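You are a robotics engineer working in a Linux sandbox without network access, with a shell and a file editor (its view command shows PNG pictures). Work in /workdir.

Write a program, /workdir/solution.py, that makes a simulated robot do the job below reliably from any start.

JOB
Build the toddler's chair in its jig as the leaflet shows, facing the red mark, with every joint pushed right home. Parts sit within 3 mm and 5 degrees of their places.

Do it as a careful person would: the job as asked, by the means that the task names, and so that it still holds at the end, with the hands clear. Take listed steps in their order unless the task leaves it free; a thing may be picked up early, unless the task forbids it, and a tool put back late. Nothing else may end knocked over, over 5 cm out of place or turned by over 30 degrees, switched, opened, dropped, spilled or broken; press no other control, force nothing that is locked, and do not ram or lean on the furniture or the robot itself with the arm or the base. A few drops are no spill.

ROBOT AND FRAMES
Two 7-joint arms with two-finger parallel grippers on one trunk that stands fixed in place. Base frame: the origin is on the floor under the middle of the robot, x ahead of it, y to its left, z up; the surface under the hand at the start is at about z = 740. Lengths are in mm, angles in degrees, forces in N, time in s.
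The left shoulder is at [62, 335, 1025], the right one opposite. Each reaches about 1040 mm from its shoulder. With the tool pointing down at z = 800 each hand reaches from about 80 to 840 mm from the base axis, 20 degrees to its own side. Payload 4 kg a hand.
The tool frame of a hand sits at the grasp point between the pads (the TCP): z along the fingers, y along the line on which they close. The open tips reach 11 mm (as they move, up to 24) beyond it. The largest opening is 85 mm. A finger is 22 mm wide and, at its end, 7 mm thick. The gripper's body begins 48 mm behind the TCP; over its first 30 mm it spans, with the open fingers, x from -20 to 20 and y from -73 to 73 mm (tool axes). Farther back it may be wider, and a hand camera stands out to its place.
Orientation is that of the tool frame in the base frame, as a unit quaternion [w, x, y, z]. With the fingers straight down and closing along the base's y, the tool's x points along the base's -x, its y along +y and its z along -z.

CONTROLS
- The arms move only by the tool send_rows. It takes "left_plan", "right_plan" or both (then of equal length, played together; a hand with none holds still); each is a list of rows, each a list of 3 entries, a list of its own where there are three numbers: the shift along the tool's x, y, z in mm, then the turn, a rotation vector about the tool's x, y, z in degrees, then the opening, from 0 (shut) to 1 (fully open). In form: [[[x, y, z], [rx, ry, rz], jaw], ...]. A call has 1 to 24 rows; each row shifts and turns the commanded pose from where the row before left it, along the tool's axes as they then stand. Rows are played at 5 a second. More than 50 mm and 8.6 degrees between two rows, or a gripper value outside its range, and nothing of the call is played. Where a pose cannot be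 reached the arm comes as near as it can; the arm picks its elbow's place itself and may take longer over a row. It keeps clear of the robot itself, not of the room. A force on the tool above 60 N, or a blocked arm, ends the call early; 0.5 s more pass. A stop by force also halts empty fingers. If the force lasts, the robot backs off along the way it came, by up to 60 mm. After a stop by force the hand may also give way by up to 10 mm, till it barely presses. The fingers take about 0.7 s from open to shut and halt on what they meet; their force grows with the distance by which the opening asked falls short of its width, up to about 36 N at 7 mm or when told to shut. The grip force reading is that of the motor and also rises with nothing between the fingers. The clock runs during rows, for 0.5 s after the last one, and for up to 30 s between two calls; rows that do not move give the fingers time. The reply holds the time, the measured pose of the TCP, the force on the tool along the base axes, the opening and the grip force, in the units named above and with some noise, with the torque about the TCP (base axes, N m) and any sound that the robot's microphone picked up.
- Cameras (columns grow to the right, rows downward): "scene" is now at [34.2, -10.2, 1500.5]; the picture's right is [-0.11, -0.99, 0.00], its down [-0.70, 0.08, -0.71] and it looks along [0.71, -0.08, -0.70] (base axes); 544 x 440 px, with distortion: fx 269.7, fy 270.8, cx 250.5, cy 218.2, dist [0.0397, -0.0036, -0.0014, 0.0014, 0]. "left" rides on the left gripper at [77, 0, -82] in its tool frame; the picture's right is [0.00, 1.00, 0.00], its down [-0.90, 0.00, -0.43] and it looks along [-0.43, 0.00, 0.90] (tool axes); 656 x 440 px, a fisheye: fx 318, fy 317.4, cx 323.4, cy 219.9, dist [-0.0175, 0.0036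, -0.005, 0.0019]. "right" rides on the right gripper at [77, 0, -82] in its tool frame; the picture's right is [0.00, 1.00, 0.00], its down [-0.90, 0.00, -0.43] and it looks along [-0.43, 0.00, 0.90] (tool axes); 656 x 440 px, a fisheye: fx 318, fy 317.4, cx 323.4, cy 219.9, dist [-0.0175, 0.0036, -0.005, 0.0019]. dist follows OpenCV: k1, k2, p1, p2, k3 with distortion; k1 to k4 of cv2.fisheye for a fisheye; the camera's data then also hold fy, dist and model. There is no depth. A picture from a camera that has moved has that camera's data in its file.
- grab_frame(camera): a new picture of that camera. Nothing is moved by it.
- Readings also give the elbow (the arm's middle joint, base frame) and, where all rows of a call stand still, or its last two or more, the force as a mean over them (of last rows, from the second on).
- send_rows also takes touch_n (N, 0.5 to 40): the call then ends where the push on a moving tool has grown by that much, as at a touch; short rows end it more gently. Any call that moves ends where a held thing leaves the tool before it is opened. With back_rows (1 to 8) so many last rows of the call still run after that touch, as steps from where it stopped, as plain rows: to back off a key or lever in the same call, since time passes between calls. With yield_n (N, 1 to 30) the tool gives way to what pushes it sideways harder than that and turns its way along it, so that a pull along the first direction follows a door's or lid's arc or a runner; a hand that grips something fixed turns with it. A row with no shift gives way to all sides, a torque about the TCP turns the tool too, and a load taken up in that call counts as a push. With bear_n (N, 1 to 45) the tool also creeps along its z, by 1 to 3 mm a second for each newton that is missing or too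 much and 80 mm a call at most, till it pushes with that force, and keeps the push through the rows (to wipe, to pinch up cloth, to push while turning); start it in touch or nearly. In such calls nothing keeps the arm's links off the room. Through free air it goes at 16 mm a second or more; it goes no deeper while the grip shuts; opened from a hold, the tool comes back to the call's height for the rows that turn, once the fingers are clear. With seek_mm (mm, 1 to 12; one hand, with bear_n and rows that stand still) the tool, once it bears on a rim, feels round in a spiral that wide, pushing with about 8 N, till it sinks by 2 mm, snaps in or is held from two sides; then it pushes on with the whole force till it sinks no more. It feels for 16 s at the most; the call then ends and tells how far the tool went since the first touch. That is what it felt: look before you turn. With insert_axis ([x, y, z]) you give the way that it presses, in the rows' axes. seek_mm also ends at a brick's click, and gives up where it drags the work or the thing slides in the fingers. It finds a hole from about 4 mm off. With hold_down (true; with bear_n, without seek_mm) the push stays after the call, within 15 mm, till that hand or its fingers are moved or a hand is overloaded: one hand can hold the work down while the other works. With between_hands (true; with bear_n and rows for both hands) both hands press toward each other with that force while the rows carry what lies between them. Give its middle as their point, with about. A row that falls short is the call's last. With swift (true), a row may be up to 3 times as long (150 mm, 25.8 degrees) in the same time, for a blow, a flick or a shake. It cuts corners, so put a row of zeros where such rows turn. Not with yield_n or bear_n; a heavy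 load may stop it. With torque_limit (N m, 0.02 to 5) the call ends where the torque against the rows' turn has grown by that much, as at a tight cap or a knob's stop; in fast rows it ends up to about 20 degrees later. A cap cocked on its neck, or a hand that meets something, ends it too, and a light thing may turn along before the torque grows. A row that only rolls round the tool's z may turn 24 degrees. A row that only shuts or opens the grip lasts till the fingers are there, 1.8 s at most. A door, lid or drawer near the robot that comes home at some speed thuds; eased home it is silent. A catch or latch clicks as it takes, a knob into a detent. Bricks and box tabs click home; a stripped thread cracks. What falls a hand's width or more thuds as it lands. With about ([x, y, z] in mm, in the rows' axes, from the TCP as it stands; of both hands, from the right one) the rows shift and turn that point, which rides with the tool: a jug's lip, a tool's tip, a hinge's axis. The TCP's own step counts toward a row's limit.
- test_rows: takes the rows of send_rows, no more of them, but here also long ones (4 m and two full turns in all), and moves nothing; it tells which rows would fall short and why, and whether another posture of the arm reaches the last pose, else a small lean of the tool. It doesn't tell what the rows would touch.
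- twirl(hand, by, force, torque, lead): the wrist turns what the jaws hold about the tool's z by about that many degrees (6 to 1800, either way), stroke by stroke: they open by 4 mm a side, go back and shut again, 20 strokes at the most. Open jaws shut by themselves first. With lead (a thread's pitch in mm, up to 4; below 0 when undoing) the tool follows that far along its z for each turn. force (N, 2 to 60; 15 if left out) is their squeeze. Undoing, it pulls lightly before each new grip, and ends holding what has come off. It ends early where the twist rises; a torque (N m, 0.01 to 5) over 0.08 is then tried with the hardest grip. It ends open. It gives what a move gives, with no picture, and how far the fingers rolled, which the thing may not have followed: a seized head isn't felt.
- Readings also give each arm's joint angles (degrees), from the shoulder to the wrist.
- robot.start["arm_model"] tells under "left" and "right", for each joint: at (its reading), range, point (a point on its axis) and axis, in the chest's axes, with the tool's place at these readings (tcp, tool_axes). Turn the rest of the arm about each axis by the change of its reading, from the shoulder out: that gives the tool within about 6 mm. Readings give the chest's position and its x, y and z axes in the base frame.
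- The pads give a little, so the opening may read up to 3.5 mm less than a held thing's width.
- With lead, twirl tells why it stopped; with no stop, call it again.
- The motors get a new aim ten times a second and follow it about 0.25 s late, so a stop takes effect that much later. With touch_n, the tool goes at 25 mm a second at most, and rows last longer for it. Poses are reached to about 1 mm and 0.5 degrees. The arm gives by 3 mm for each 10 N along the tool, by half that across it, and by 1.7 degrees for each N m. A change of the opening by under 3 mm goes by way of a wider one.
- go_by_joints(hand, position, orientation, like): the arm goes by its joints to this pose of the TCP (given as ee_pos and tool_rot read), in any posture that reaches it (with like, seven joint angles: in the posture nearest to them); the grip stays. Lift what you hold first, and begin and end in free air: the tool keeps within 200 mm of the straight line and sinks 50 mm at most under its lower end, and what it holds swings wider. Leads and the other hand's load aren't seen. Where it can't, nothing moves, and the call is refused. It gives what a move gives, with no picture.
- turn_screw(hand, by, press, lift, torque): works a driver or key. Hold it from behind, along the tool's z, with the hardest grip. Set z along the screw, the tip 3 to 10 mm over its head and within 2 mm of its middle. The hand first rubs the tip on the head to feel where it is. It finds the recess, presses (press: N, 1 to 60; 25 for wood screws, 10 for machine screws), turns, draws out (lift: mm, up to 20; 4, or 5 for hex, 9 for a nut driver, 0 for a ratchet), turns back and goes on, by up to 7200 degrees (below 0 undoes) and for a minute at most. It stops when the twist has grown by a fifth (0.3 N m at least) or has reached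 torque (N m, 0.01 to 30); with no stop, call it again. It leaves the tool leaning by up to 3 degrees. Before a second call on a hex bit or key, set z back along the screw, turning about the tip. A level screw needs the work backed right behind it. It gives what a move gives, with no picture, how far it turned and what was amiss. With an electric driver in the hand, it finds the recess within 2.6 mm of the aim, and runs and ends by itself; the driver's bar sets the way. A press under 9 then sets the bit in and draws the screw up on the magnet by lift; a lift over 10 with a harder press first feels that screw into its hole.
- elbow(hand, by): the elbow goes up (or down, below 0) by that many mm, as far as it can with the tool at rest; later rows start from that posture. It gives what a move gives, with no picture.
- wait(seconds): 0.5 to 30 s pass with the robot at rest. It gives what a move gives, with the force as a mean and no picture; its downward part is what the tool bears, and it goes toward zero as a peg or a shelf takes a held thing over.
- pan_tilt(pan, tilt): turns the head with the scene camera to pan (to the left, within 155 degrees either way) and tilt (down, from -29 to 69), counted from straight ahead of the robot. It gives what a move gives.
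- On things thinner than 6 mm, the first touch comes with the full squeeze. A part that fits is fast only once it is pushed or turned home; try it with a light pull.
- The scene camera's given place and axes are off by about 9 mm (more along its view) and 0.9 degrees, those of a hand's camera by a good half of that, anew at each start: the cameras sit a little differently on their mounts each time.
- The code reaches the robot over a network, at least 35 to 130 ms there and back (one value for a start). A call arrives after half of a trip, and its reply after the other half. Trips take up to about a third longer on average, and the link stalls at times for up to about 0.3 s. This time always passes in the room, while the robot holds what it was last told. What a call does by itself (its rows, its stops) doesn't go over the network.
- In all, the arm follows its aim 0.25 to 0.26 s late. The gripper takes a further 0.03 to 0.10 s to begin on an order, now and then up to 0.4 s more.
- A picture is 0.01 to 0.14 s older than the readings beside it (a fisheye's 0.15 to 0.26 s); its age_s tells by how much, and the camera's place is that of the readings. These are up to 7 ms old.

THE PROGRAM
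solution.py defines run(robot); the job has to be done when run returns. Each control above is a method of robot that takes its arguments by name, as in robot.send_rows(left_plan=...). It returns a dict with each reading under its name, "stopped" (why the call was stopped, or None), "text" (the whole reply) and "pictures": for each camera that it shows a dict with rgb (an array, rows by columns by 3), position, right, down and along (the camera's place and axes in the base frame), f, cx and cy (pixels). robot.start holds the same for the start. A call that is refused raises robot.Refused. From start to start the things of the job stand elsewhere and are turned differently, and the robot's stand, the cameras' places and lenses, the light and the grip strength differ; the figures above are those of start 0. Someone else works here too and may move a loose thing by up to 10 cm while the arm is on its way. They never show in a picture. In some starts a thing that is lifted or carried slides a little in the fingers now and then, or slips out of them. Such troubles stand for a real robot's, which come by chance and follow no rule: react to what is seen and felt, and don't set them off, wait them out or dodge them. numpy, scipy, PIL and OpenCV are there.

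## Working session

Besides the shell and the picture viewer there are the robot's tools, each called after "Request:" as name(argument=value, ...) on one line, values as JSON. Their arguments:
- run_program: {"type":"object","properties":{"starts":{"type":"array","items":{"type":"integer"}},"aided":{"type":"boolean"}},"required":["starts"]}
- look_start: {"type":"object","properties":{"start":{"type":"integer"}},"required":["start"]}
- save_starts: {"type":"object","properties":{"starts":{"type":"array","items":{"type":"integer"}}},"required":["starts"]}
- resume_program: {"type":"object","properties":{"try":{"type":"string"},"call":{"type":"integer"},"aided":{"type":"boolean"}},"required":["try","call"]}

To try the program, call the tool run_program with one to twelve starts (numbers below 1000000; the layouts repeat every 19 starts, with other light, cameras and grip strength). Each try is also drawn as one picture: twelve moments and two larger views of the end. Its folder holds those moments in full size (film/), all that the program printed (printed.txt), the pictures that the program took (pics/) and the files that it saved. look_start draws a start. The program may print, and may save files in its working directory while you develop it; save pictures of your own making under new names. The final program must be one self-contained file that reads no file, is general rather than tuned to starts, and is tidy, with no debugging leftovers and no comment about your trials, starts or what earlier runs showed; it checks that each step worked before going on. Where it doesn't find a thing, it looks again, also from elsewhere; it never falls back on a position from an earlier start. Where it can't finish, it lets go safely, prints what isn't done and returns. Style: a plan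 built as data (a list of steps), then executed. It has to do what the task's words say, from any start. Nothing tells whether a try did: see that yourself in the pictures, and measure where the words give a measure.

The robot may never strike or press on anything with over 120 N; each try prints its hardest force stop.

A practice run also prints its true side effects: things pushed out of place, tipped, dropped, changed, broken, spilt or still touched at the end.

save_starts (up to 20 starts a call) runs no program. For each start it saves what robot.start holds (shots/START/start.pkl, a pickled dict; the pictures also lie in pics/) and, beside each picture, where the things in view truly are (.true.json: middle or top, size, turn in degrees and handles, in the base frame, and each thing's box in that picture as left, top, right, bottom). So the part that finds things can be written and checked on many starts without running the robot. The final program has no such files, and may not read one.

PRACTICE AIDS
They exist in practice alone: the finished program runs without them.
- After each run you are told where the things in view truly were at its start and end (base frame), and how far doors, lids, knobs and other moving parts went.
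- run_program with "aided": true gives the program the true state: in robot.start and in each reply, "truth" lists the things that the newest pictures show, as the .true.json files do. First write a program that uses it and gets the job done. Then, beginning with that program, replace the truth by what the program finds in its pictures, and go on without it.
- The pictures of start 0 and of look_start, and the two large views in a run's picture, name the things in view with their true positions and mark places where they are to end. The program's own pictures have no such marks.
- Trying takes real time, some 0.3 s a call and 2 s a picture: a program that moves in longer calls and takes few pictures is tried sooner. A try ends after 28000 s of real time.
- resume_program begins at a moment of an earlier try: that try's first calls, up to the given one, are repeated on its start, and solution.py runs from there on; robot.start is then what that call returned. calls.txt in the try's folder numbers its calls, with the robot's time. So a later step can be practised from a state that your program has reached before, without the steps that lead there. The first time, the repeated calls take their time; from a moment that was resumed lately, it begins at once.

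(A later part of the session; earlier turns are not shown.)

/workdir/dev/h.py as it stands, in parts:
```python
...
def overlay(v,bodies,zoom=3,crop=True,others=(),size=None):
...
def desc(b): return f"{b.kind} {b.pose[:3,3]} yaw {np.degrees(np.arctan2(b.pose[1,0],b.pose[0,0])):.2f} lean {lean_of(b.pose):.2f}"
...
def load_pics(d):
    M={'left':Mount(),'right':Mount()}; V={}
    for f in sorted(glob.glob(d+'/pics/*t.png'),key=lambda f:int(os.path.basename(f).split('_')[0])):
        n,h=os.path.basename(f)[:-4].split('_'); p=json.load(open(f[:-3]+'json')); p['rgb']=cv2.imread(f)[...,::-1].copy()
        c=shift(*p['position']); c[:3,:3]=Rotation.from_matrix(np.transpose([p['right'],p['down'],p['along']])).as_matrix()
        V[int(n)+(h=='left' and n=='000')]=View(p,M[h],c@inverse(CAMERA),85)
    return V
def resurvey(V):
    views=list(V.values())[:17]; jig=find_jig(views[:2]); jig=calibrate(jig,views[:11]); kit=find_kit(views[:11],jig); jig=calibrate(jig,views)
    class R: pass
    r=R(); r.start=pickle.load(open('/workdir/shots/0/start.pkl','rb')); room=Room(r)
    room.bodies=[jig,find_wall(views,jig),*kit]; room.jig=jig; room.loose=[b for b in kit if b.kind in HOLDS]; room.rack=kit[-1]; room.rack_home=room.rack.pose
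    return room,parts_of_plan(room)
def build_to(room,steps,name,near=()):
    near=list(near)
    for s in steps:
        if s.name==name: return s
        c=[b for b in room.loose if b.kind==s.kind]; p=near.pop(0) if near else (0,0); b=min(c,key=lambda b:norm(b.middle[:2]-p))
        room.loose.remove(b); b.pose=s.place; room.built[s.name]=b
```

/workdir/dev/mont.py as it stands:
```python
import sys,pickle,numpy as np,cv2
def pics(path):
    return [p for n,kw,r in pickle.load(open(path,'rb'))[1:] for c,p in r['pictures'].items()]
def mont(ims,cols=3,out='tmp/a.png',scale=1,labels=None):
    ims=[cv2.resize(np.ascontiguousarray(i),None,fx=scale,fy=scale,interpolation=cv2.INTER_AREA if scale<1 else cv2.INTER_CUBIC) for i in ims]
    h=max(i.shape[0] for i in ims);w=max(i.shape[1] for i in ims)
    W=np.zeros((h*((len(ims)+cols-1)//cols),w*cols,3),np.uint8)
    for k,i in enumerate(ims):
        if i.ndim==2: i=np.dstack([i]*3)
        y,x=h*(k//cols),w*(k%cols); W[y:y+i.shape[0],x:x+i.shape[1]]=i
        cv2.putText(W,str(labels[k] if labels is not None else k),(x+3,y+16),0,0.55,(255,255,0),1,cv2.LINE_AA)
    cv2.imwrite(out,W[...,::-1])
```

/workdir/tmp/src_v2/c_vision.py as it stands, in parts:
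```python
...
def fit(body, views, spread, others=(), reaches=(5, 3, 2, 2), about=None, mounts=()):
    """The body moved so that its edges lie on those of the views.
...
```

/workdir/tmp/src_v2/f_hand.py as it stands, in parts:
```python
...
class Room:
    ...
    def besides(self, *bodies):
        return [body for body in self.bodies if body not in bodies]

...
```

View /workdir/tmp/a.png

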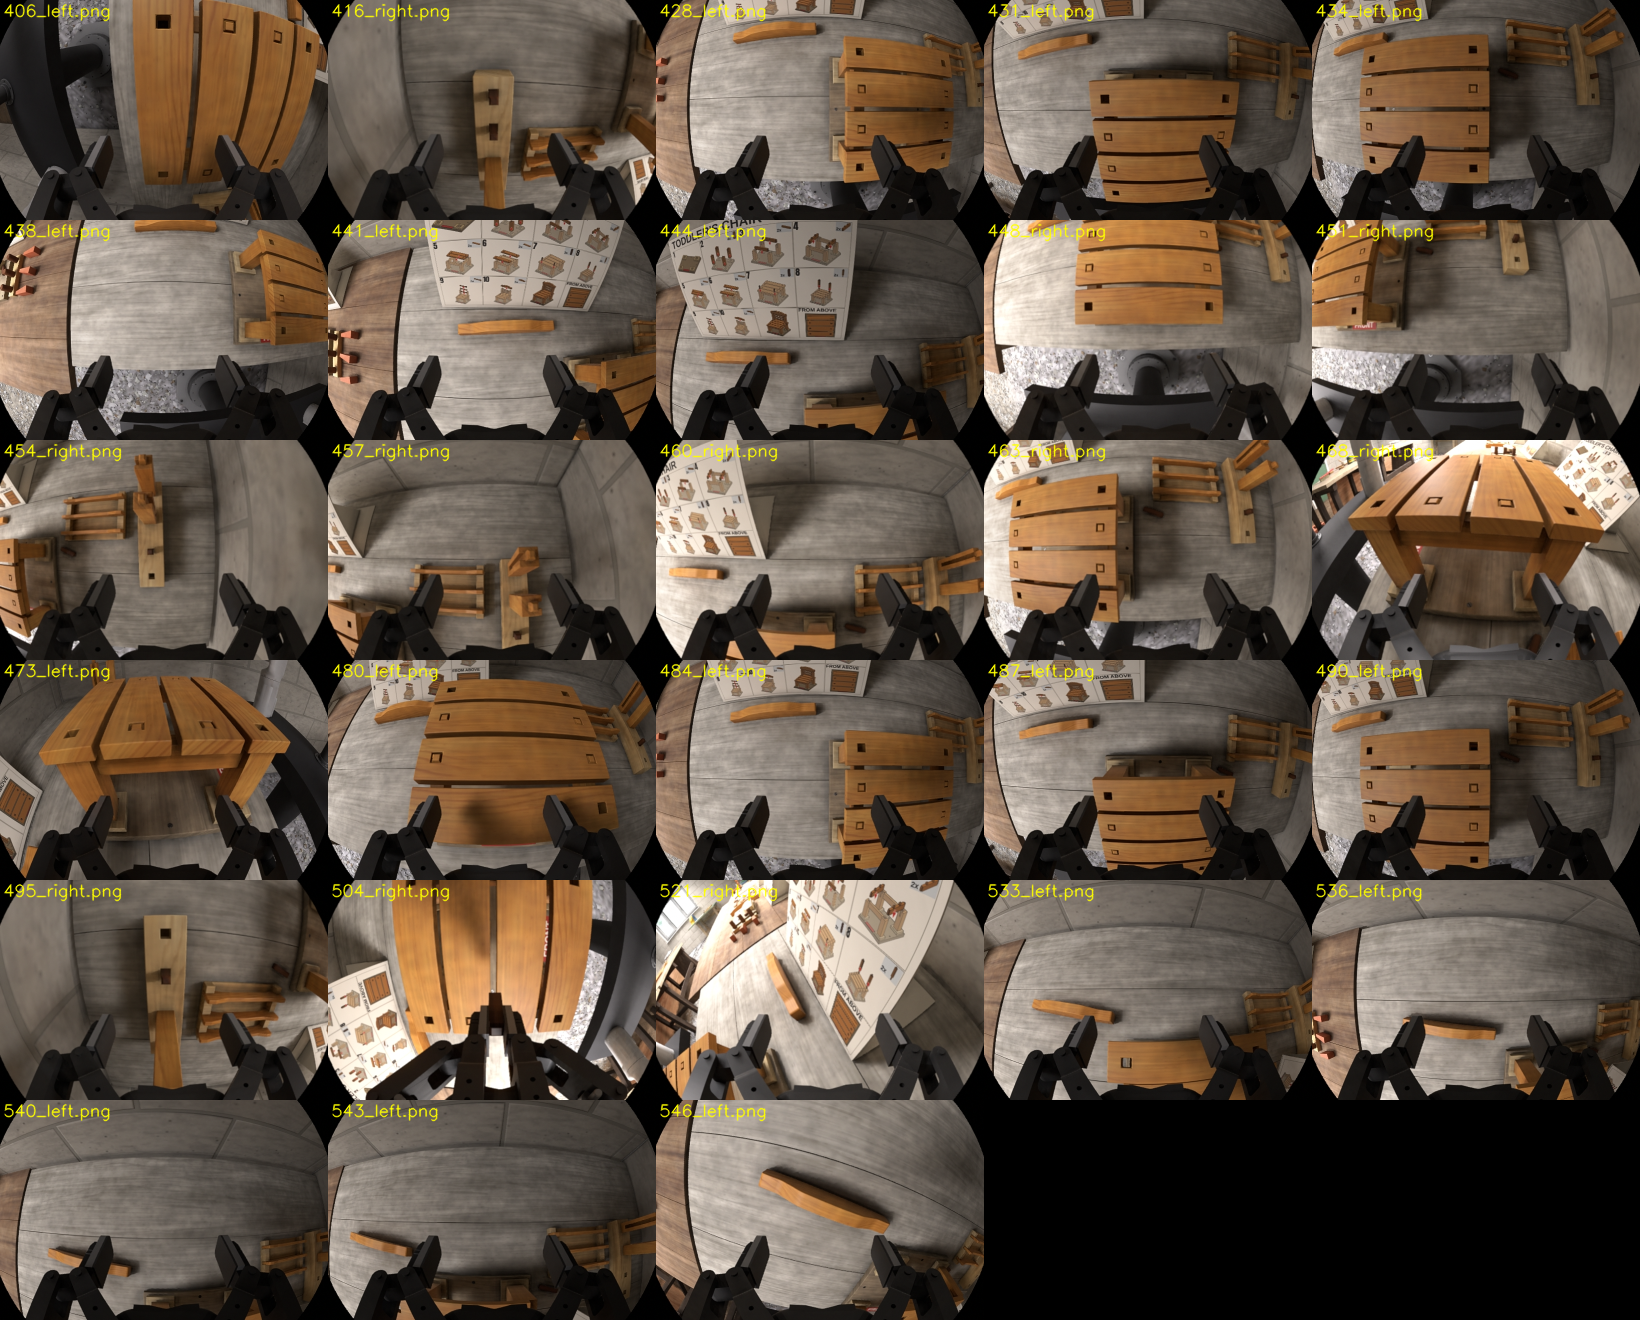

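```bash
cd /workdir; sed -n 90,500p src/d_search.py
```

```text
    """Sets the errors of the cameras' mounts so that all views agree on the jig, and returns it."""
    mounts = list(dict.fromkeys(view.mount for view in views))
    spread = np.r_[20, 20, 1, 5, np.tile(MOUNT_SPREAD, len(mounts))]

    def adopt(values):
        for mount, error in zip(mounts, values[4:].reshape(-1, 6)):
            mount.error = error.copy()
        return jig.pose @ shift(*values[:3]) @ turn(z=values[3])

    def misses(values):
        pose = adopt(values)
        off = [(view.project(apply(pose, points)) - pixels).ravel() for view, points, pixels in marks]
        return np.concatenate(off + [values / spread])

    for reach in (18, 8):
        marks = []
        for view in views:
            seen = settle(jig, [view], [reach, reach, 1.5 * reach, 0, 0, 2], tries=600)
            seen = fit(seen, [view], [10, 10, 10, 1, 1, 3])
            points = Outline(view, seen).points[::10]
            marks.append((view, points, view.project(apply(seen.pose, points))))
        start = np.concatenate([np.zeros(4)] + [mount.error for mount in mounts])
        jig = jig.at(adopt(least_squares(misses, start, loss="soft_l1", x_scale=spread).x))
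    return fit(jig, views, [5, 5, 1, 0, 0, 2], reaches=(4, 3, 2, 2), mounts=mounts)


def lookalikes(body):
    """The body and those that rest as it does and differ from it only in slots, grooves or pins."""
    options = [body]
    if body.kind in MOUTHS:
        options += [body.at(body.pose @ turn(z=yaw)) for yaw in (90, 180, 270)]
    if body.kind == "leg":
        options += [leg.at(leg.pose @ shift(z=LEG_HEIGHT) @ turn(y=180)) for leg in options]
    if body.kind in ("plain rail", "pinned rail"):
        options.append(part("plain rail" if body.kind == "pinned rail" else "pinned rail", body.pose))
        if lean_of(body.pose) > 45:
            options.append(part("pinned rail", body.pose @ shift(z=RAIL_HEIGHT) @ turn(y=180)))
    return options


def likeness(body, views, others):
    """The edges of a post's groove are easily taken for its outline, so they count for little."""
    return shade(body, views, others) + evidence(body, views, others) / (150 if body.kind == "post" else 25)


def identify(body, views, others, margin=0.0):
    """The body, or a lookalike of it that the views bear out better by that margin."""
    options = lookalikes(body)
    if len(options) == 1:
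        return body
    return max(options, key=lambda option: likeness(option, views, others) + margin * (option is body))


def in_doubt(body, views, others):
    """Whether the views leave it open which way round a leg or a post lies."""
    merits = sorted(likeness(option, views, others) for option in lookalikes(body) if body.kind in MOUTHS)
    return bool(merits) and merits[-1] - merits[-2] < (0.8 if body.kind == "post" else 1.2)


def find_kit(views, jig):
    """The parts of the kit and their holders, as far as the views show them."""
    top = TopView(views, (jig.middle[0] + 130, jig.middle[1]), (370, 600))
    found = []
    for kind, count, foot in KIT:
        sought, levels = part(kind, shift(z=TABLE_Z + foot)), OUTLINE_LEVELS[kind]
        stands = [body for body in found if body.kind == "stand" and kind in ("post", "peg")]
        rivals = [body for body in [jig, *found] if body not in stands]
        options = []
        for body in top.search(sought, TABLE_Z + foot + np.array(levels), count + 16):
            held = all(stand.distance(body.pose[:3, 3] + 10 * UP) < -8 for stand in stands)
            if len(options) < count + 4 and held and not any(map(body.overlaps, rivals)):
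                body = identify(fit(body, views, [4, 4, 0, 0, 0, 4], found), views, found)
                body = fit(body, views, [2, 2, 0, 0, 0, 2], found, (2, 2))
                options.append((evidence(body, views, found), body))
        chosen = []
        for merit, body in sorted(options, key=lambda option: -option[0]):
            if len(chosen) < count and merit > 10 and body.kind == kind and not any(map(body.overlaps, chosen)):
                chosen.append(body)
        found += chosen
    slats = [body for body in found if body.kind == "slat"]
    if slats:
        rack = part("rack", levelled(slats[0].pose, TABLE_Z))
        rack.pose[:2, 3] = np.mean([slat.middle[:2] for slat in slats], 0)
        found.append(rack)
    return found


def find_wall(views, jig):
    """The wall along the table's right edge, which is the strongest long line on that side."""
    top = TopView(views, (jig.middle[0] + 150, jig.middle[1] - 600), (320, 300))
    lines = -top.slice_at(TABLE_Z)[0].mean(1)
    edge = top.grid[lines > 0.75 * lines.max(), 0, 1].max()
    return part("wall", shift(jig.middle[0], edge - 8))


def resting(kind, attitude, z):
    """A part in that attitude on a surface at height z, with its middle over x = y = 0."""
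    pose = attitude @ shift(*-SHAPES[kind].middle)
    return part(kind, shift(z=z - apply(pose, SHAPES[kind].corners)[:, 2].min()) @ pose)


def dropped(body, others, most):
    """The body let down by so much at the most, till it rests on the table or on one of the others."""
    points = apply(body.pose, probes_of(body.shape))
    least, most, fall = min(gap_to(points, others, 1), 0) - 0.2, min(most, points[:, 2].min() - TABLE_Z), 0.0
    while fall < most and gap_to(points - (fall + 0.5) * UP, others, 1) > least:
        fall += 0.5
    return body.at(shift(z=-min(fall, most)) @ body.pose)


def at_rest(body, views, others):
    """The body set on what bears it; flat on one side if it leans on nothing or the views allow that."""
    sides = np.vstack([body.pose[:3, :3].T, -body.pose[:3, :3].T])
    tilt = Rotation.align_vectors([UP], [sides[sides[:, 2].argmax()]])[0].as_rotvec(degrees=True)
    flat = dropped(body.at(shift(*body.middle) @ turn(*tilt) @ shift(*-body.middle) @ body.pose), others, 6)
    flat = fit(flat, views, [3, 3, 0, 0, 0, 3], others)
    alone = gap_to(apply(body.pose, probes_of(body.shape)), others, 8) > 6
    loss = agreement(body, views, others)[0] - agreement(flat, views, others)[0]
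    return flat if norm(tilt) < 25 and loss < 0.06 + 0.14 * alone else dropped(body, others, 4)


def strokes_in(view, mask):
    """The rays to both ends of the longest straight edges that a view shows within a mask."""
    layers = [cv2.normalize(layer, None, 0, 255, cv2.NORM_MINMAX, cv2.CV_8U) for layer in cv2.split(view.tone)[:2]]
    found = [cv2.createLineSegmentDetector().detect(layer)[0] for layer in layers]
    ends = np.vstack([np.zeros((1, 1, 4))] + [lines for lines in found if lines is not None]).reshape(-1, 2, 2)
    within = sample(mask, np.linspace(ends[:, 0], ends[:, 1], 9)).mean(0)
    length = norm(ends[:, 1] - ends[:, 0], axis=1) * (within - 0.3)
    return view.rays(ends[np.argsort(-length)[:min(80, (length > 6).sum())]])


class Clues:
    """The edges in several views that no known body explains."""

    def __init__(self, views, known):
        self.views, self.known, self.fields, self.strokes = views, known, {}, {}
        for view in views:
            fresh = view.clear * (cv2.dilate(view.wood, np.ones((7, 7))) > 0.5)
            for outline in (Outline(view, body, known) for body in known if body.kind != "wall"):
                pixels, normal = outline.drawn(outline.pose)
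                ends = pixels[:, None] + normal[:, None, ::-1] * [[2, -2], [-2, 2]]
                cv2.polylines(fresh, np.round(ends).astype(np.int32), False, 0.1, 3)
            self.fields[view] = cv2.GaussianBlur(edge_field(view.tone) * fresh[..., None], (0, 0), 1.5)
            self.strokes[view] = strokes_in(view, fresh)

    def support(self, views, points, along):
        return np.array([on_edges(self.fields[view], *view.draw(points, along)) for view in views])

    def crossings(self, one, other):
        """The ends of the lines in space that a stroke in one view and a stroke in the other could both show."""
        rays, others = self.strokes[one], self.strokes[other]
        planes, own = (unit(np.cross(ends[:, 0], ends[:, 1])) for ends in (others, rays))
        depth = planes @ (other.eye - one.eye) / (rays @ planes.T + 1e-9)
        ends = one.eye + np.moveaxis(depth, 2, 0)[..., None] * rays
        off_middle = norm(unit(ends.mean(2) - other.eye) - unit(others.mean(1))[:, None], axis=2)
        overlap = off_middle < 0.7 * norm(others[:, :1] - others[:, 1:], axis=2)
        in_reach = ((ends > [250, -720, TABLE_Z - 3]) & (ends < [1100, 720, TABLE_Z + 320])).all((2, 3))
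        length = norm(ends[:, :, 1] - ends[:, :, 0], axis=2)
        return ends[overlap & in_reach & (length < 260) & (abs(planes @ own.T) < 0.99)]

    def lines(self, count):
        """The middles and directions of the best borne out straight edges in space."""
        pairs = itertools.permutations(self.views, 2)
        ends = np.vstack([np.zeros((0, 2, 3))] + [self.crossings(*pair) for pair in pairs])
        ends = ends[ends[:, :, 2].mean(1) > TABLE_Z + 4]
        points, along = np.linspace(ends[:, 0], ends[:, 1], 7, axis=1), unit(ends[:, 1:] - ends[:, :1])
        support = np.sort(self.support(self.views, points, along).mean(2), axis=0)[-4:]
        merit = support[:-1].sum(0) * norm(ends[:, 1] - ends[:, 0], axis=1) ** 0.3
        chosen = []
        for i in np.argsort(-merit)[:40 * count]:
            middle = points[i, 3]
            new = all(norm(middle - other) > 40 or norm(np.cross(middle - other, way)) > 6 for other, way in chosen)
            if len(chosen) < count and new and gap_to(points[i, 3:4], self.known, 5) > 3:
                chosen.append((middle, along[i, 0]))
        return chosen

    def guesses(self, kind, count, tries=900):
        """Places for a part in any attitude, each with one of its long edges on such a line; the best first."""
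        shape, chance, axis = SHAPES[kind], np.random.default_rng(3), UP if kind in SQUARE else np.eye(3)[0]
        anchors = shape.edge_points[(abs(shape.edge_along @ axis) > 0.99) & (shape.edge_angle < 110)]
        sharp = np.flatnonzero(shape.edge_angle < 140)
        marks, found = chance.choice(sharp, 70), []
        for middle, way in self.lines(3 * count):
            onto = Rotation.concatenate([Rotation.align_vectors([sign * way], [axis])[0] for sign in (1, -1)])
            rolls = Rotation.from_rotvec(np.outer(chance.uniform(0, 2 * np.pi, tries), way))
            axes = (rolls * onto[np.arange(tries) % 2]).inv().as_matrix()
            places = middle - chance.choice(anchors, tries)[:, None] @ axes
            views = sorted((view for view in self.views if view.sees(middle[None], self.known)[0]),
                           key=lambda view: norm(view.eye - middle))[:5]
            support = self.support(views, shape.edge_points[marks] @ axes + places, shape.edge_along[marks] @ axes)
            if len(views) > 1:
                merits = support.mean(2).sum(0) / (len(views) + 1)
                pose = shift(*places[merits.argmax(), 0])
                pose[:3, :3] = axes[merits.argmax()].T
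                found.append((merits.max(), part(kind, pose)))
        return [body for _, body in sorted(found, key=lambda guess: -guess[0])[:count]]


def refit(body, views, others, scope=1.0):
    """The body fitted from a rough guess, free to shift and turn in every way."""
    spread = scope * np.array([5, 5, 6, 6, 6, 20] if body.kind in SQUARE else [6, 6, 6, 20, 6, 4])
    body = settle(body, views, spread, others, body.pose @ shift(*body.shape.middle), int(600 * scope ** 3))
    return fit(body, views, [4] * 6, others)


def track_down(body, views, known, leniency):
    """The part near a rough guess, and the evidence that a wooden part of that kind is there."""
    seen = fit(identify(refit(body, views, known), views, known), views, [2] * 6, known, (2, 2))
    wooden = mean_colour(apply(seen.pose, seen.shape.skin), views, "wood", known) > 0.3
    if wooden and seen.kind == body.kind and not any(seen.overlaps(other, 0.05 + leniency / 10) for other in known):
        return seen, evidence(seen, views, known, 0.45 - 0.03 * leniency)
    return body, -np.inf


def find_stray(lost, views, known, leniency=0):
    """A part that may stand, lie or lean anywhere; None if the views do not show it.

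    With more leniency, fainter edges will do, and the part may have pushed a known one out of its way.
    """
    track = functools.partial(track_down, views=views, known=known, leniency=leniency)
    options = [track(lost)]
    if options[0][1] < 30 or agreement(options[0][0], views, known)[0] < 0.63:
        options += map(track, Clues(views, known).guesses(lost.kind, 8 + len(views)))
        options.sort(key=lambda option: -option[1])
        options += [track(body) for body, _ in options[:3]]
    found, merit = max(options, key=lambda option: option[1])
    if merit < 25 or agreement(found, views, known)[0] < 0.56 - 0.03 * leniency:
        return None
    return at_rest(lengthwise(found, views, known, 100), views, known)


def clashes(body, known):
    """The known parts that cannot be where they are thought to be if the body is at its place."""
    return [other for other in known if other.kind in HOLDS and other.overlaps(body)]


def find_in_stand(lost, holders, views, known):
    """A post or a peg that the views show in one of the stand's free holes, or None."""
    for holder in holders:
        if holder.kind == lost.kind and not clashes(holder, known):
            seen = fit(identify(holder, views, known), views, [1.5, 1.5, 0, 0, 0, 0], known)
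            if evidence(seen, views, known, 0.45) > 5:
                return seen
    return None
```

```bash
cd /workdir; cat src/c_vision.py; sed -n 60,140p src/b_parts.py; ls dev
```

```text
# ---------------------------------------------------------------------------- seeing

CAMERA = shift(77, 0, -82) @ turn(y=-25.47)
MOUNT_SPREAD = [6, 6, 12, 1, 1, 1]


def finger_reach(opening):
    """How far the finger tips stand beyond the TCP."""
    return float(np.interp(opening, [0, 25, 50, 70, 85], [24.3, 24.0, 21.0, 16.5, 11.0]))


def finger_pieces(opening):
    """Pad, knuckle and linkage of both fingers, and the palm, in the tool frame."""
    half, tip = opening / 2, finger_reach(opening)
    elbow_y, elbow_z = (np.interp(opening, [0, 85], ends) for ends in ([64, 73], [-68, -92]))
    linkage = np.vstack([box(17, (half + 3, half + 32), (tip - 52, tip - 45)),
                         box(20, (5, 20), (-85, -70)), box(17, (20, elbow_y), (elbow_z - 5, elbow_z + 5))])
    side = [box(11, (half, half + 7), (tip - 38, tip)),
            box(8, (half + 6, half + 14), (tip - 38, tip - 6)),
            box(14, (half + 1, half + 18), (tip - 50, tip - 38)), linkage]
    return side + [piece * [1, -1, 1] for piece in side] + [box(20, 25, (-100, -49))]


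@functools.cache
def finger_shape(opening, spacing=6):
    return Shape(finger_pieces(opening), spacing)


def sample(image, pixels):
    """The image read between its pixels; zero outside."""
    flat = np.asarray(pixels, np.float32).reshape(-1, 2)
    padded = np.resize(flat, (-(-len(flat) // 512) or 1, 512, 2))
    values = cv2.remap(image, padded, None, cv2.INTER_LINEAR)
    return values.reshape(-1, *image.shape[2:])[:len(flat)].reshape(*pixels.shape[:-1], *image.shape[2:])


def edge_field(tone):
    """Edge strength from 0 to 1, times the cosine and sine of twice the edge's direction."""
    gx, gy = (cv2.Scharr(tone, -1, *order, scale=1 / 32) for order in ((1, 0), (0, 1)))
    xx, yy, xy = (gx * gx).sum(2), (gy * gy).sum(2), (gx * gy).sum(2)
    return np.dstack([xx - yy, 2 * xy]) / (xx + yy + 0.05 ** 2)[..., None]


def on_edges(field, pixels, normal):
    """How well pixels with these normals lie on the edges of an edge field, from -1 to 1."""
    edges, nx, ny = sample(field, pixels), normal[..., 0], normal[..., 1]
    return edges[..., 0] * (nx * nx - ny * ny) + edges[..., 1] * 2 * nx * ny


class Mount:
    """The error of a hand camera's given place, as a shift and turn in its own axes."""

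    def __init__(self):
        self.error = np.zeros(6)


class View:
    """One picture of a hand's fisheye camera."""

    def __init__(self, picture, mount, tool, opening):
        self.mount, self.tool = mount, tool
        self.blockers = [Body("fingers", finger_shape(round(opening)), tool)]
        self.given = tool @ CAMERA
        axes = np.transpose([picture["right"], picture["down"], picture["along"]])
        self.given[:3, :3] = Rotation.from_matrix(axes).as_matrix()
        self.focal = np.array([picture["f"], picture["fy"]])
        self.centre = np.array([picture["cx"], picture["cy"]])
        self.lens = np.r_[picture["dist"][::-1], 1.0]
        self.rgb = picture["rgb"]
        self.size = np.array(self.rgb.shape[1::-1])
        red, green, blue = cv2.split(np.log(cv2.GaussianBlur(self.rgb.astype(np.float32), (0, 0), 0.7) + 60))
        self.tone = np.dstack([0.45 * red + 0.85 * green + 0.2 * blue, red - blue, 1.5 * (red - green)])

    @property
    def pose(self):
        return self.given @ nudge(self.mount.error)

    @property
    def eye(self):
        return self.pose[:3, 3]

    def project(self, points):
        seen = apply(inverse(self.pose), points)
        off_axis = np.hypot(seen[..., 0], seen[..., 1]) + 1e-9
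        angle = np.minimum(np.arctan2(off_axis, seen[..., 2]), 1.5)
        scale = angle * np.polyval(self.lens, angle * angle) / off_axis
        return seen[..., :2] * scale[..., None] * self.focal + self.centre

    def rays(self, pixels):
        seen = (pixels - self.centre) / self.focal
        angle = radius = norm(seen, axis=-1, keepdims=True)
        for _ in range(3):
            angle = radius / np.polyval(self.lens, angle * angle)
        return np.concatenate([unit(seen) * np.sin(angle), np.cos(angle)], -1) @ self.pose[:3, :3].T

    def draw(self, points, along):
        """Pixels of points on edges that run as along says, and the edges' normals there."""
        pixels = self.project(points)
        return pixels, unit(self.project(points + 0.5 * along) - pixels)[..., ::-1] * [1, -1]

    def within(self, pixels, margin=4):
        return (((pixels > margin) & (pixels < self.size - 1 - margin)).all(-1)
                & (norm(pixels - self.centre, axis=-1) < self.size[0] / 2 - margin))

    def sees(self, points, bodies=()):
        """Which points are in the picture and hidden neither by the hands nor by the bodies."""
        seen, eye = self.within(self.project(points)), self.eye
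        for body in [*bodies, *self.blockers]:
            if seen.any():
                seen[seen] = ~body.hides(eye, points[seen])
        return seen

    def clear(self):
        """One where the picture shows the room, zero on the fingers and beyond the lens."""
        clear = np.float32(self.within(np.stack(np.meshgrid(*map(np.arange, self.size)), -1)))
        for piece in pieces_of(self.blockers):
            pixels = self.project((piece[:, None] + piece).reshape(-1, 3) / 2)
            if self.within(pixels, -40).any():
                cv2.fillConvexPoly(clear, cv2.convexHull(pixels.astype(np.int32)), 0)
        return cv2.erode(clear, np.ones((9, 9)))

    def tint(self):
        """Red over green and red over blue, as logarithms, beyond the grey of the table."""
        rgb = cv2.GaussianBlur(self.rgb.astype(np.float32), (0, 0), 0.8) + 8
        tint = np.log(rgb[..., :1] / rgb[..., 1:])
        lit = tint[(self.clear > 0) & (abs(rgb.mean(2) - 140) < 95)]
        grey = np.median(lit[lit[:, 1] <= np.median(lit[:, 1])], axis=0)
        return cv2.split(tint - np.minimum(grey, np.float32([0.22, 0.45])))

    def wood(self):
        """From zero to one, how much each pixel has the colour of the chair's parts."""
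        over_green, over_blue = self.tint()
        return np.clip((over_green + over_blue / 2 - 0.25) / 0.35, 0, 1)

    def red(self):
        over_green, over_blue = self.tint()
        return np.clip((over_green - 0.6 * over_blue - 0.1) / 0.15, 0, 1)


@functools.lru_cache(16)
def blurred_edges(view, blur):
    return cv2.GaussianBlur(edge_field(view.tone), (0, 0), blur)


class Outline:
    """The edges of a body that one view should show."""

    def __init__(self, view, body, others=()):
        shape, axes = body.shape, body.pose[:3, :3]
        points = apply(body.pose, shape.edge_points)
        rays = unit(points - view.eye) @ axes
        sideways = np.cross(rays, shape.edge_along)
        grazing, half_sine = (unit(sideways) * shape.edge_out).sum(1), np.sin(np.radians(shape.edge_angle / 2))
        contour = (shape.edge_angle < 180) & (abs(grazing) > half_sine)
        use = (contour | (abs(shape.edge_angle - 180) > 60)) & (norm(sideways, axis=1) > 0.25)
        use[use] = view.sees(points[use], [body, *others])
        self.view, self.pose, self.contour = view, body.pose, contour[use]
        # Outer edges are rounded, so they show a little inside the shape.
        outward = np.where(contour[:, None], unit(sideways) * np.sign(grazing)[:, None], shape.edge_out)
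        inset = (shape.edge_angle < 180)[:, None] * (outward - shape.edge_out / np.maximum(half_sine, 0.5)[:, None])
        self.points, self.along = (shape.edge_points + shape.rounding * inset)[use], shape.edge_along[use]
        # Foreshortened and distant edges count for less, and so do mere creases.
        pixels_per_mm = view.focal[0] / norm(points - view.eye, axis=1)
        self.weight = (np.minimum(norm(sideways, axis=1) * pixels_per_mm, 2.0) * np.where(contour, 1.0, 0.5))[use]
        # Edges right before the lens are matched in coarser steps than pixels.
        self.stride = np.maximum(pixels_per_mm[use, None] / 3, 1.0)

    def drawn(self, poses):
        """Pixels of the edge points and the normals there, for one pose or a stack of them."""
        axes, place = np.swapaxes(poses[..., :3, :3], -1, -2), poses[..., None, :3, 3]
        return self.view.draw(self.points @ axes + place, self.along @ axes)

    def support(self, poses, blur):
        return on_edges(blurred_edges(self.view, blur), *self.drawn(poses))

    def match(self, pose, reach):
        """Finds the picture's edge beside each edge point, within reach pixels."""
        pixels, normal = self.drawn(pose)
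        step, self.normal = normal * self.stride, normal / self.stride
        offsets = np.arange(-reach - 1, reach + 1.01, 0.5)
        line = pixels[:, None] + offsets[:, None] * step[:, None]
        tangent = step[:, None, ::-1] * [1, -1]
        profile = sum(sample(self.view.tone, line + k * tangent) for k in (-1.5, 0, 1.5)) / 3
        slope = norm(profile[:, 2:] - profile[:, :-2], axis=2)
        before, here, after, offsets = slope[:, :-2], slope[:, 1:-1], slope[:, 2:], offsets[2:-2]
        peaks = (here >= before) & (here > after) & self.view.within(line[:, 2:-2], 2)
        merit = peaks * here / (here + 0.15) * np.exp(-(offsets / reach) ** 2)
        best = np.arange(len(pixels)), merit.argmax(1)
        before, here, after = before[best], here[best], after[best]
        between = np.clip(0.25 * (after - before) / (2 * here - before - after + 1e-9), -0.5, 0.5)
        self.found = pixels + (offsets[best[1]] + between)[:, None] * step
        self.trust = peaks[best] * here ** 2 / (here ** 2 + 0.05 ** 2)

    def misses(self, pose):
        return ((self.view.project(apply(pose, self.points)) - self.found) * self.normal).sum(1)


def fit(body, views, spread, others=(), reaches=(5, 3, 2, 2), about=None, mounts=()):
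    """The body moved so that its edges lie on those of the views.

    spread is how far it may be expected to shift and turn in the frame about (by default the base
    axes at its middle). The errors of the given camera mounts are fitted along with it.
    """
    about = shift(*body.middle) if about is None else about
    spread = np.r_[spread, np.tile(MOUNT_SPREAD, len(mounts))] + 1e-4
    state = np.concatenate([np.zeros(6)] + [mount.error for mount in mounts])

    def adopt(values):
        for i, mount in enumerate(mounts, 1):
            mount.error = values[6 * i:6 * i + 6].copy()
        return about @ nudge(values[:6]) @ inverse(about) @ body.pose

    def misses(values):
        pose = adopt(values)
        return np.concatenate([outline.misses(pose) for outline in outlines])

    for i, reach in enumerate(reaches):
        pose = adopt(state)
        if i % 2 == 0:
            outlines = outlines_of(body.at(pose), views, others)
        if not outlines:
            break
        for outline in outlines:
            outline.match(pose, reach)
        weight = np.concatenate([outline.weight * outline.trust for outline in outlines]) / 2
        miss = misses(state)
        slopes = np.transpose([(misses(state + 0.01 * step) - miss) / 0.01 for step in np.eye(len(state))])
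        change = np.zeros(len(state))
        for scale in (0.5 * reach, 0.35 * reach, 0.25 * reach):
            weighted = slopes.T * weight / (1 + ((miss + slopes @ change) / scale) ** 2)
            change = -np.linalg.solve(weighted @ slopes + np.diag(spread ** -2),
                                      weighted @ miss + state / spread ** 2)
        state = state + change
    return body.at(adopt(state))


def outlines_of(body, views, others=()):
    outlines = [Outline(view, body, others) for view in views]
    return [outline for outline in outlines if len(outline.points) > 5]


def agreement(body, views, others=()):
    """The share of the body's visible edges that the views confirm, and how much edge that is."""
    hits = total = 0.0
    for outline in outlines_of(body, views, others):
        outline.match(body.pose, 2)
        close = np.exp(-(outline.misses(body.pose) / 1.2) ** 2)
        hits += (outline.weight * outline.trust * close).sum()
        total += outline.weight.sum()
    return hits / (total + 5), total


def evidence(body, views, others=(), chance=0.35):
    """Above zero where the views confirm more of the body's edges than chance would."""
    share, amount = agreement(body, views, others)
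    return (share - chance) * amount


def shade(body, views, others):
    """Counts the sights of a leg's slots or a post's groove, less the sights of plain wood where they should be."""
    merit, yaws = 0.0, (0, 90) if body.kind == "leg" else (0,)
    for (start, end, dark), yaw, view in itertools.product(MOUTHS.get(body.kind, ()), yaws, views):
        rows = np.linspace(start, end, 9)[:, None] + np.outer([-10.5, -8, -2.5, 0, 2.5, 8, 10.5], [0, 1, 0])
        rows = apply(body.pose @ turn(z=yaw), rows)
        rows = rows[view.sees(rows.reshape(-1, 3), [body, *others]).reshape(-1, 7).all(1)]
        if len(rows) > 2:
            pixels, normal = view.draw(rows, unit(rows[-1, 0] - rows[0, 0]))
            light = np.log(np.exp(sample(view.tone, pixels)[..., 0] / 1.5) - 45)
            size = min(abs((pixels[0, 6] - pixels[0, 0]) @ normal[0, 3]), 1.5 * norm(pixels[-1, 3] - pixels[0, 3]))
            dip = np.median(np.minimum(light[:, :2].max(1), light[:, 5:].max(1)) - light[:, 2:5].min(1))
            merit += np.clip(dip / 0.11 - 1, -dark, 1) * np.clip(size / 4 - 0.75, 0, 1)
    return merit


def lengthwise(body, views, others, reach):
    """The body, or the body moved along its length if the views show its ends clearly better there."""
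    merits = {}
    for coarse in 15 * np.arange(-(reach // 15), reach // 15 + 1):
        offsets = coarse + np.arange(-7.5, 7.5, 0.75)
        poses = np.array([body.pose @ shift(offset) for offset in offsets])
        outlines = outlines_of(body.at(body.pose @ shift(coarse)), views, others)
        ends = [(outline.support(poses, 1.1) - 0.2) @ (outline.weight * (1 - outline.along[:, 0] ** 2))
                for outline in outlines]
        merits.update(zip(offsets, sum(ends) + 15 * (abs(offsets) < 4)))
    best = max(merits, key=merits.get)
    if abs(best) < 4 or merits[best] < 15 or body.kind in SQUARE:
        return body
    note('LENGTHWISE', body.kind, best, merits[best], merits[0.0])
    return fit(body.at(body.pose @ shift(best)), views, [1] * 6, others)


def settle(body, views, spread, others=(), about=None, tries=250):
    """A random search within spread for the pose with most edge support, as a start for fit."""
    chance = np.random.default_rng(1)
    about = shift(*body.middle) if about is None else about
    best = np.zeros((1, 6))
    start = inverse(about) @ body.pose
    for blur, share in ((3.0, 1.0), (2.0, 0.4), (1.1, 0.15)):
        outlines = outlines_of(body.at(about @ nudge(best[0]) @ start), views, others)
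        if not outlines:
            break
        trials = np.resize(best, (tries, 6)) + chance.uniform(-share, share, (tries, 6)) * spread
        trials = np.vstack([best, trials])
        poses = np.tile(np.eye(4), (len(trials), 1, 1))
        poses[:, :3, :3] = Rotation.from_rotvec(np.radians(trials[:, 3:])).as_matrix()
        poses[:, :3, 3] = trials[:, :3]
        merit = sum(outline.support(about @ poses @ start, blur) @ outline.weight for outline in outlines)
        best = trials[np.argsort(-merit)[:8]]
    return body.at(about @ nudge(best[0]) @ start)


                 (85.5, SLAT_HEIGHT), (72, SLAT_HEIGHT), (51, high)], 4)
    return [box(51, 4, (low, high))] + both_ends(end)


def top_rail_pieces():
    crown = [(0, 52), (29, 50.5), (54, 47), (86.5, 32), (86.5, 0)]
    end = [(86.5, 0), (119.5, 0), (119.5, 26.5), (117.9, 30.4), (114, 32), (86.5, 32)]
    return [plank(crown + [(-x, z) for x, z in crown], 12)] + both_ends(plank(end, 12))


def rack_pieces():
    """Two walls with three slots each, on a base."""
    teeth = [box((71, 87), y, (8, 24)) for y in ((-62, -48.5), (-39.5, -4.5), (4.5, 39.5), (48.5, 62))]
    return [box(87, 62, (0, 8))] + [piece for tooth in teeth for piece in both_ends(tooth)]


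def jig_pieces():
    """The red mark lies toward -x."""
    socket = frame(31.6, 19.6, (PLATE, PLATE + SOCKET))
    corners = box(HALF_PITCH, HALF_PITCH, 0)[::2]
    return [box(134.6, 134.6, (0, PLATE))] + [side + corner for corner in corners for side in socket]


SHAPES = {
    "leg": Shape(leg_pieces()),
    "plain rail": Shape(rail_pieces()),
    "pinned rail": Shape(rail_pieces() + both_ends(pin(RAIL_HEIGHT, 50) + [PIN_AT, 0, 0])),
    "board": Shape(board_pieces()),
    "peg": Shape([pin(0, PEG_HEIGHT, foot=3)], 1.5, rounding=2.5),
    "post": Shape(post_pieces()),
    "slat": Shape(slat_pieces()),
    "top rail": Shape(top_rail_pieces(), rounding=1.5),
    "jig": Shape(jig_pieces(), 5, rounding=0),
    "stand": Shape([box(122, 27.5, (0, STAND_HEIGHT))], 5),
    "rack": Shape(rack_pieces(), 4),
    "leaflet": Shape([apply(shift(z=1.4) @ turn(y=25), box((0, 2), 210, (0, 297)))], 6),
    "wall": Shape([box(1000, (-200, 0), (0, 2000))], 500),
}

SQUARE = ("leg", "post", "peg")

# The kit as it is laid out: each kind, its number, and the height of its foot over the table.
KIT = [("stand", 1, 0), ("post", 2, 6), ("leg", 4, 0), ("slat", 3, 8), ("pinned rail", 2, 0),
       ("plain rail", 2, 0), ("top rail", 1, 0), ("board", 4, 0), ("peg", 2, 26), ("leaflet", 1, 0)]

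# The heights over its foot at which an upright thing's outline shows best from above.
OUTLINE_LEVELS = {"stand": [52], "post": [181, 140], "leg": [130], "slat": [30], "pinned rail": [34],
                  "plain rail": [34], "top rail": [32], "board": [16], "peg": [52], "leaflet": [4]}

# The middle lines of the mouths of a slot and of a groove, and whether they always look dark.
MOUTHS = {"leg": [((19.3, 0, 102), (19.3, 0, 126), True), ((11, 0, 130.3), (17, 0, 130.3), False)],
          "post": [((14.3, 0, 72), (14.3, 0, 172), True)]}


def part(kind, pose):
    return Body(kind, SHAPES[kind], pose)


ba0.py
base0.py
cal_all.py
cam0.py
ed.py
ends.py
final.py
h.py
ins.py
m0.py
main_pull.py
main_survey.py
mk.py
mkstates.py
mont.py
plot_layouts.py
rec.py
relief.py
show.sh
t1.py
t10.py
t11.py
t12.py
t13.py
t14.py
t15.py
t16.py
t17.py
t18.py
t19.py
t2.py
t20.py
t21.py
t22.py
t23.py
t24.py
t25.py
t26.py
t27.py
t28.py
t29.py
t3.py
t30.py
t31.py
t32.py
t33.py
t34.py
t35.py
t36.py
t4.py
t40.py
t41.py
t42.py
t43.py
t44.py
t45.py
t46.py
t47.py
t48.py
t48b.py
t49.py
t5.py
t50.py
t51.py
t52.py
t53.py
t54.py
t55.py
t56.py
t57.py
t58.py
t59.py
t6.py
t60.py
t7.py
t8.py
t9.py
```

```bash
cd /workdir; export OMP_NUM_THREADS=1; cat > tmp/t3.py <<'E'
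exec(open('dev/h.py').read())
V=load_pics('runs/042_start111'); room,steps=resurvey(V)
views=list(V.values())[:17]
for body in room.bodies[2:]:
    body.pose = fit(body, views, [2, 2, 0, 0, 0, 2], room.besides(body)).pose
pickle.dump(([(b.kind,b.pose) for b in room.bodies],[V[0].mount.error,V[1].mount.error]),open('tmp/r111.pkl','wb'))
st=build_to(room,steps,'left peg')
for b in room.besides(*room.built.values()): print(desc(b))
mont([overlay(V[k],room.bodies[:1]+room.bodies[2:],1,False) for k in (9,13,434,444,460,463,490,495,521)],3)
E
python tmp/t3.py
```

```text
jig [529.27   3.45 740.56] yaw 0.03 lean 0.00
wall [ 529.27 -610.55    0.  ] yaw 0.00 lean 0.00
stand [ 664.41 -426.41  740.  ] yaw 1.31 lean 0.00
post [ 761.79 -423.15  746.  ] yaw 92.33 lean 0.00
post [ 696.72 -424.23  746.  ] yaw 0.77 lean 0.00
slat [ 759.06 -269.6   748.  ] yaw -90.07 lean 0.00
slat [ 671.05 -268.86  748.  ] yaw -90.15 lean 0.00
slat [ 715.09 -269.52  748.  ] yaw -90.24 lean 0.00
top rail [742.06 291.18 740.  ] yaw -87.84 lean 0.00
peg [ 622.28 -426.45  766.  ] yaw 5.33 lean 0.00
leaflet [795.35 250.05 740.  ] yaw 0.63 lean 0.00
rack [ 714.77 -269.99  740.  ] yaw -90.18 lean 0.00
```

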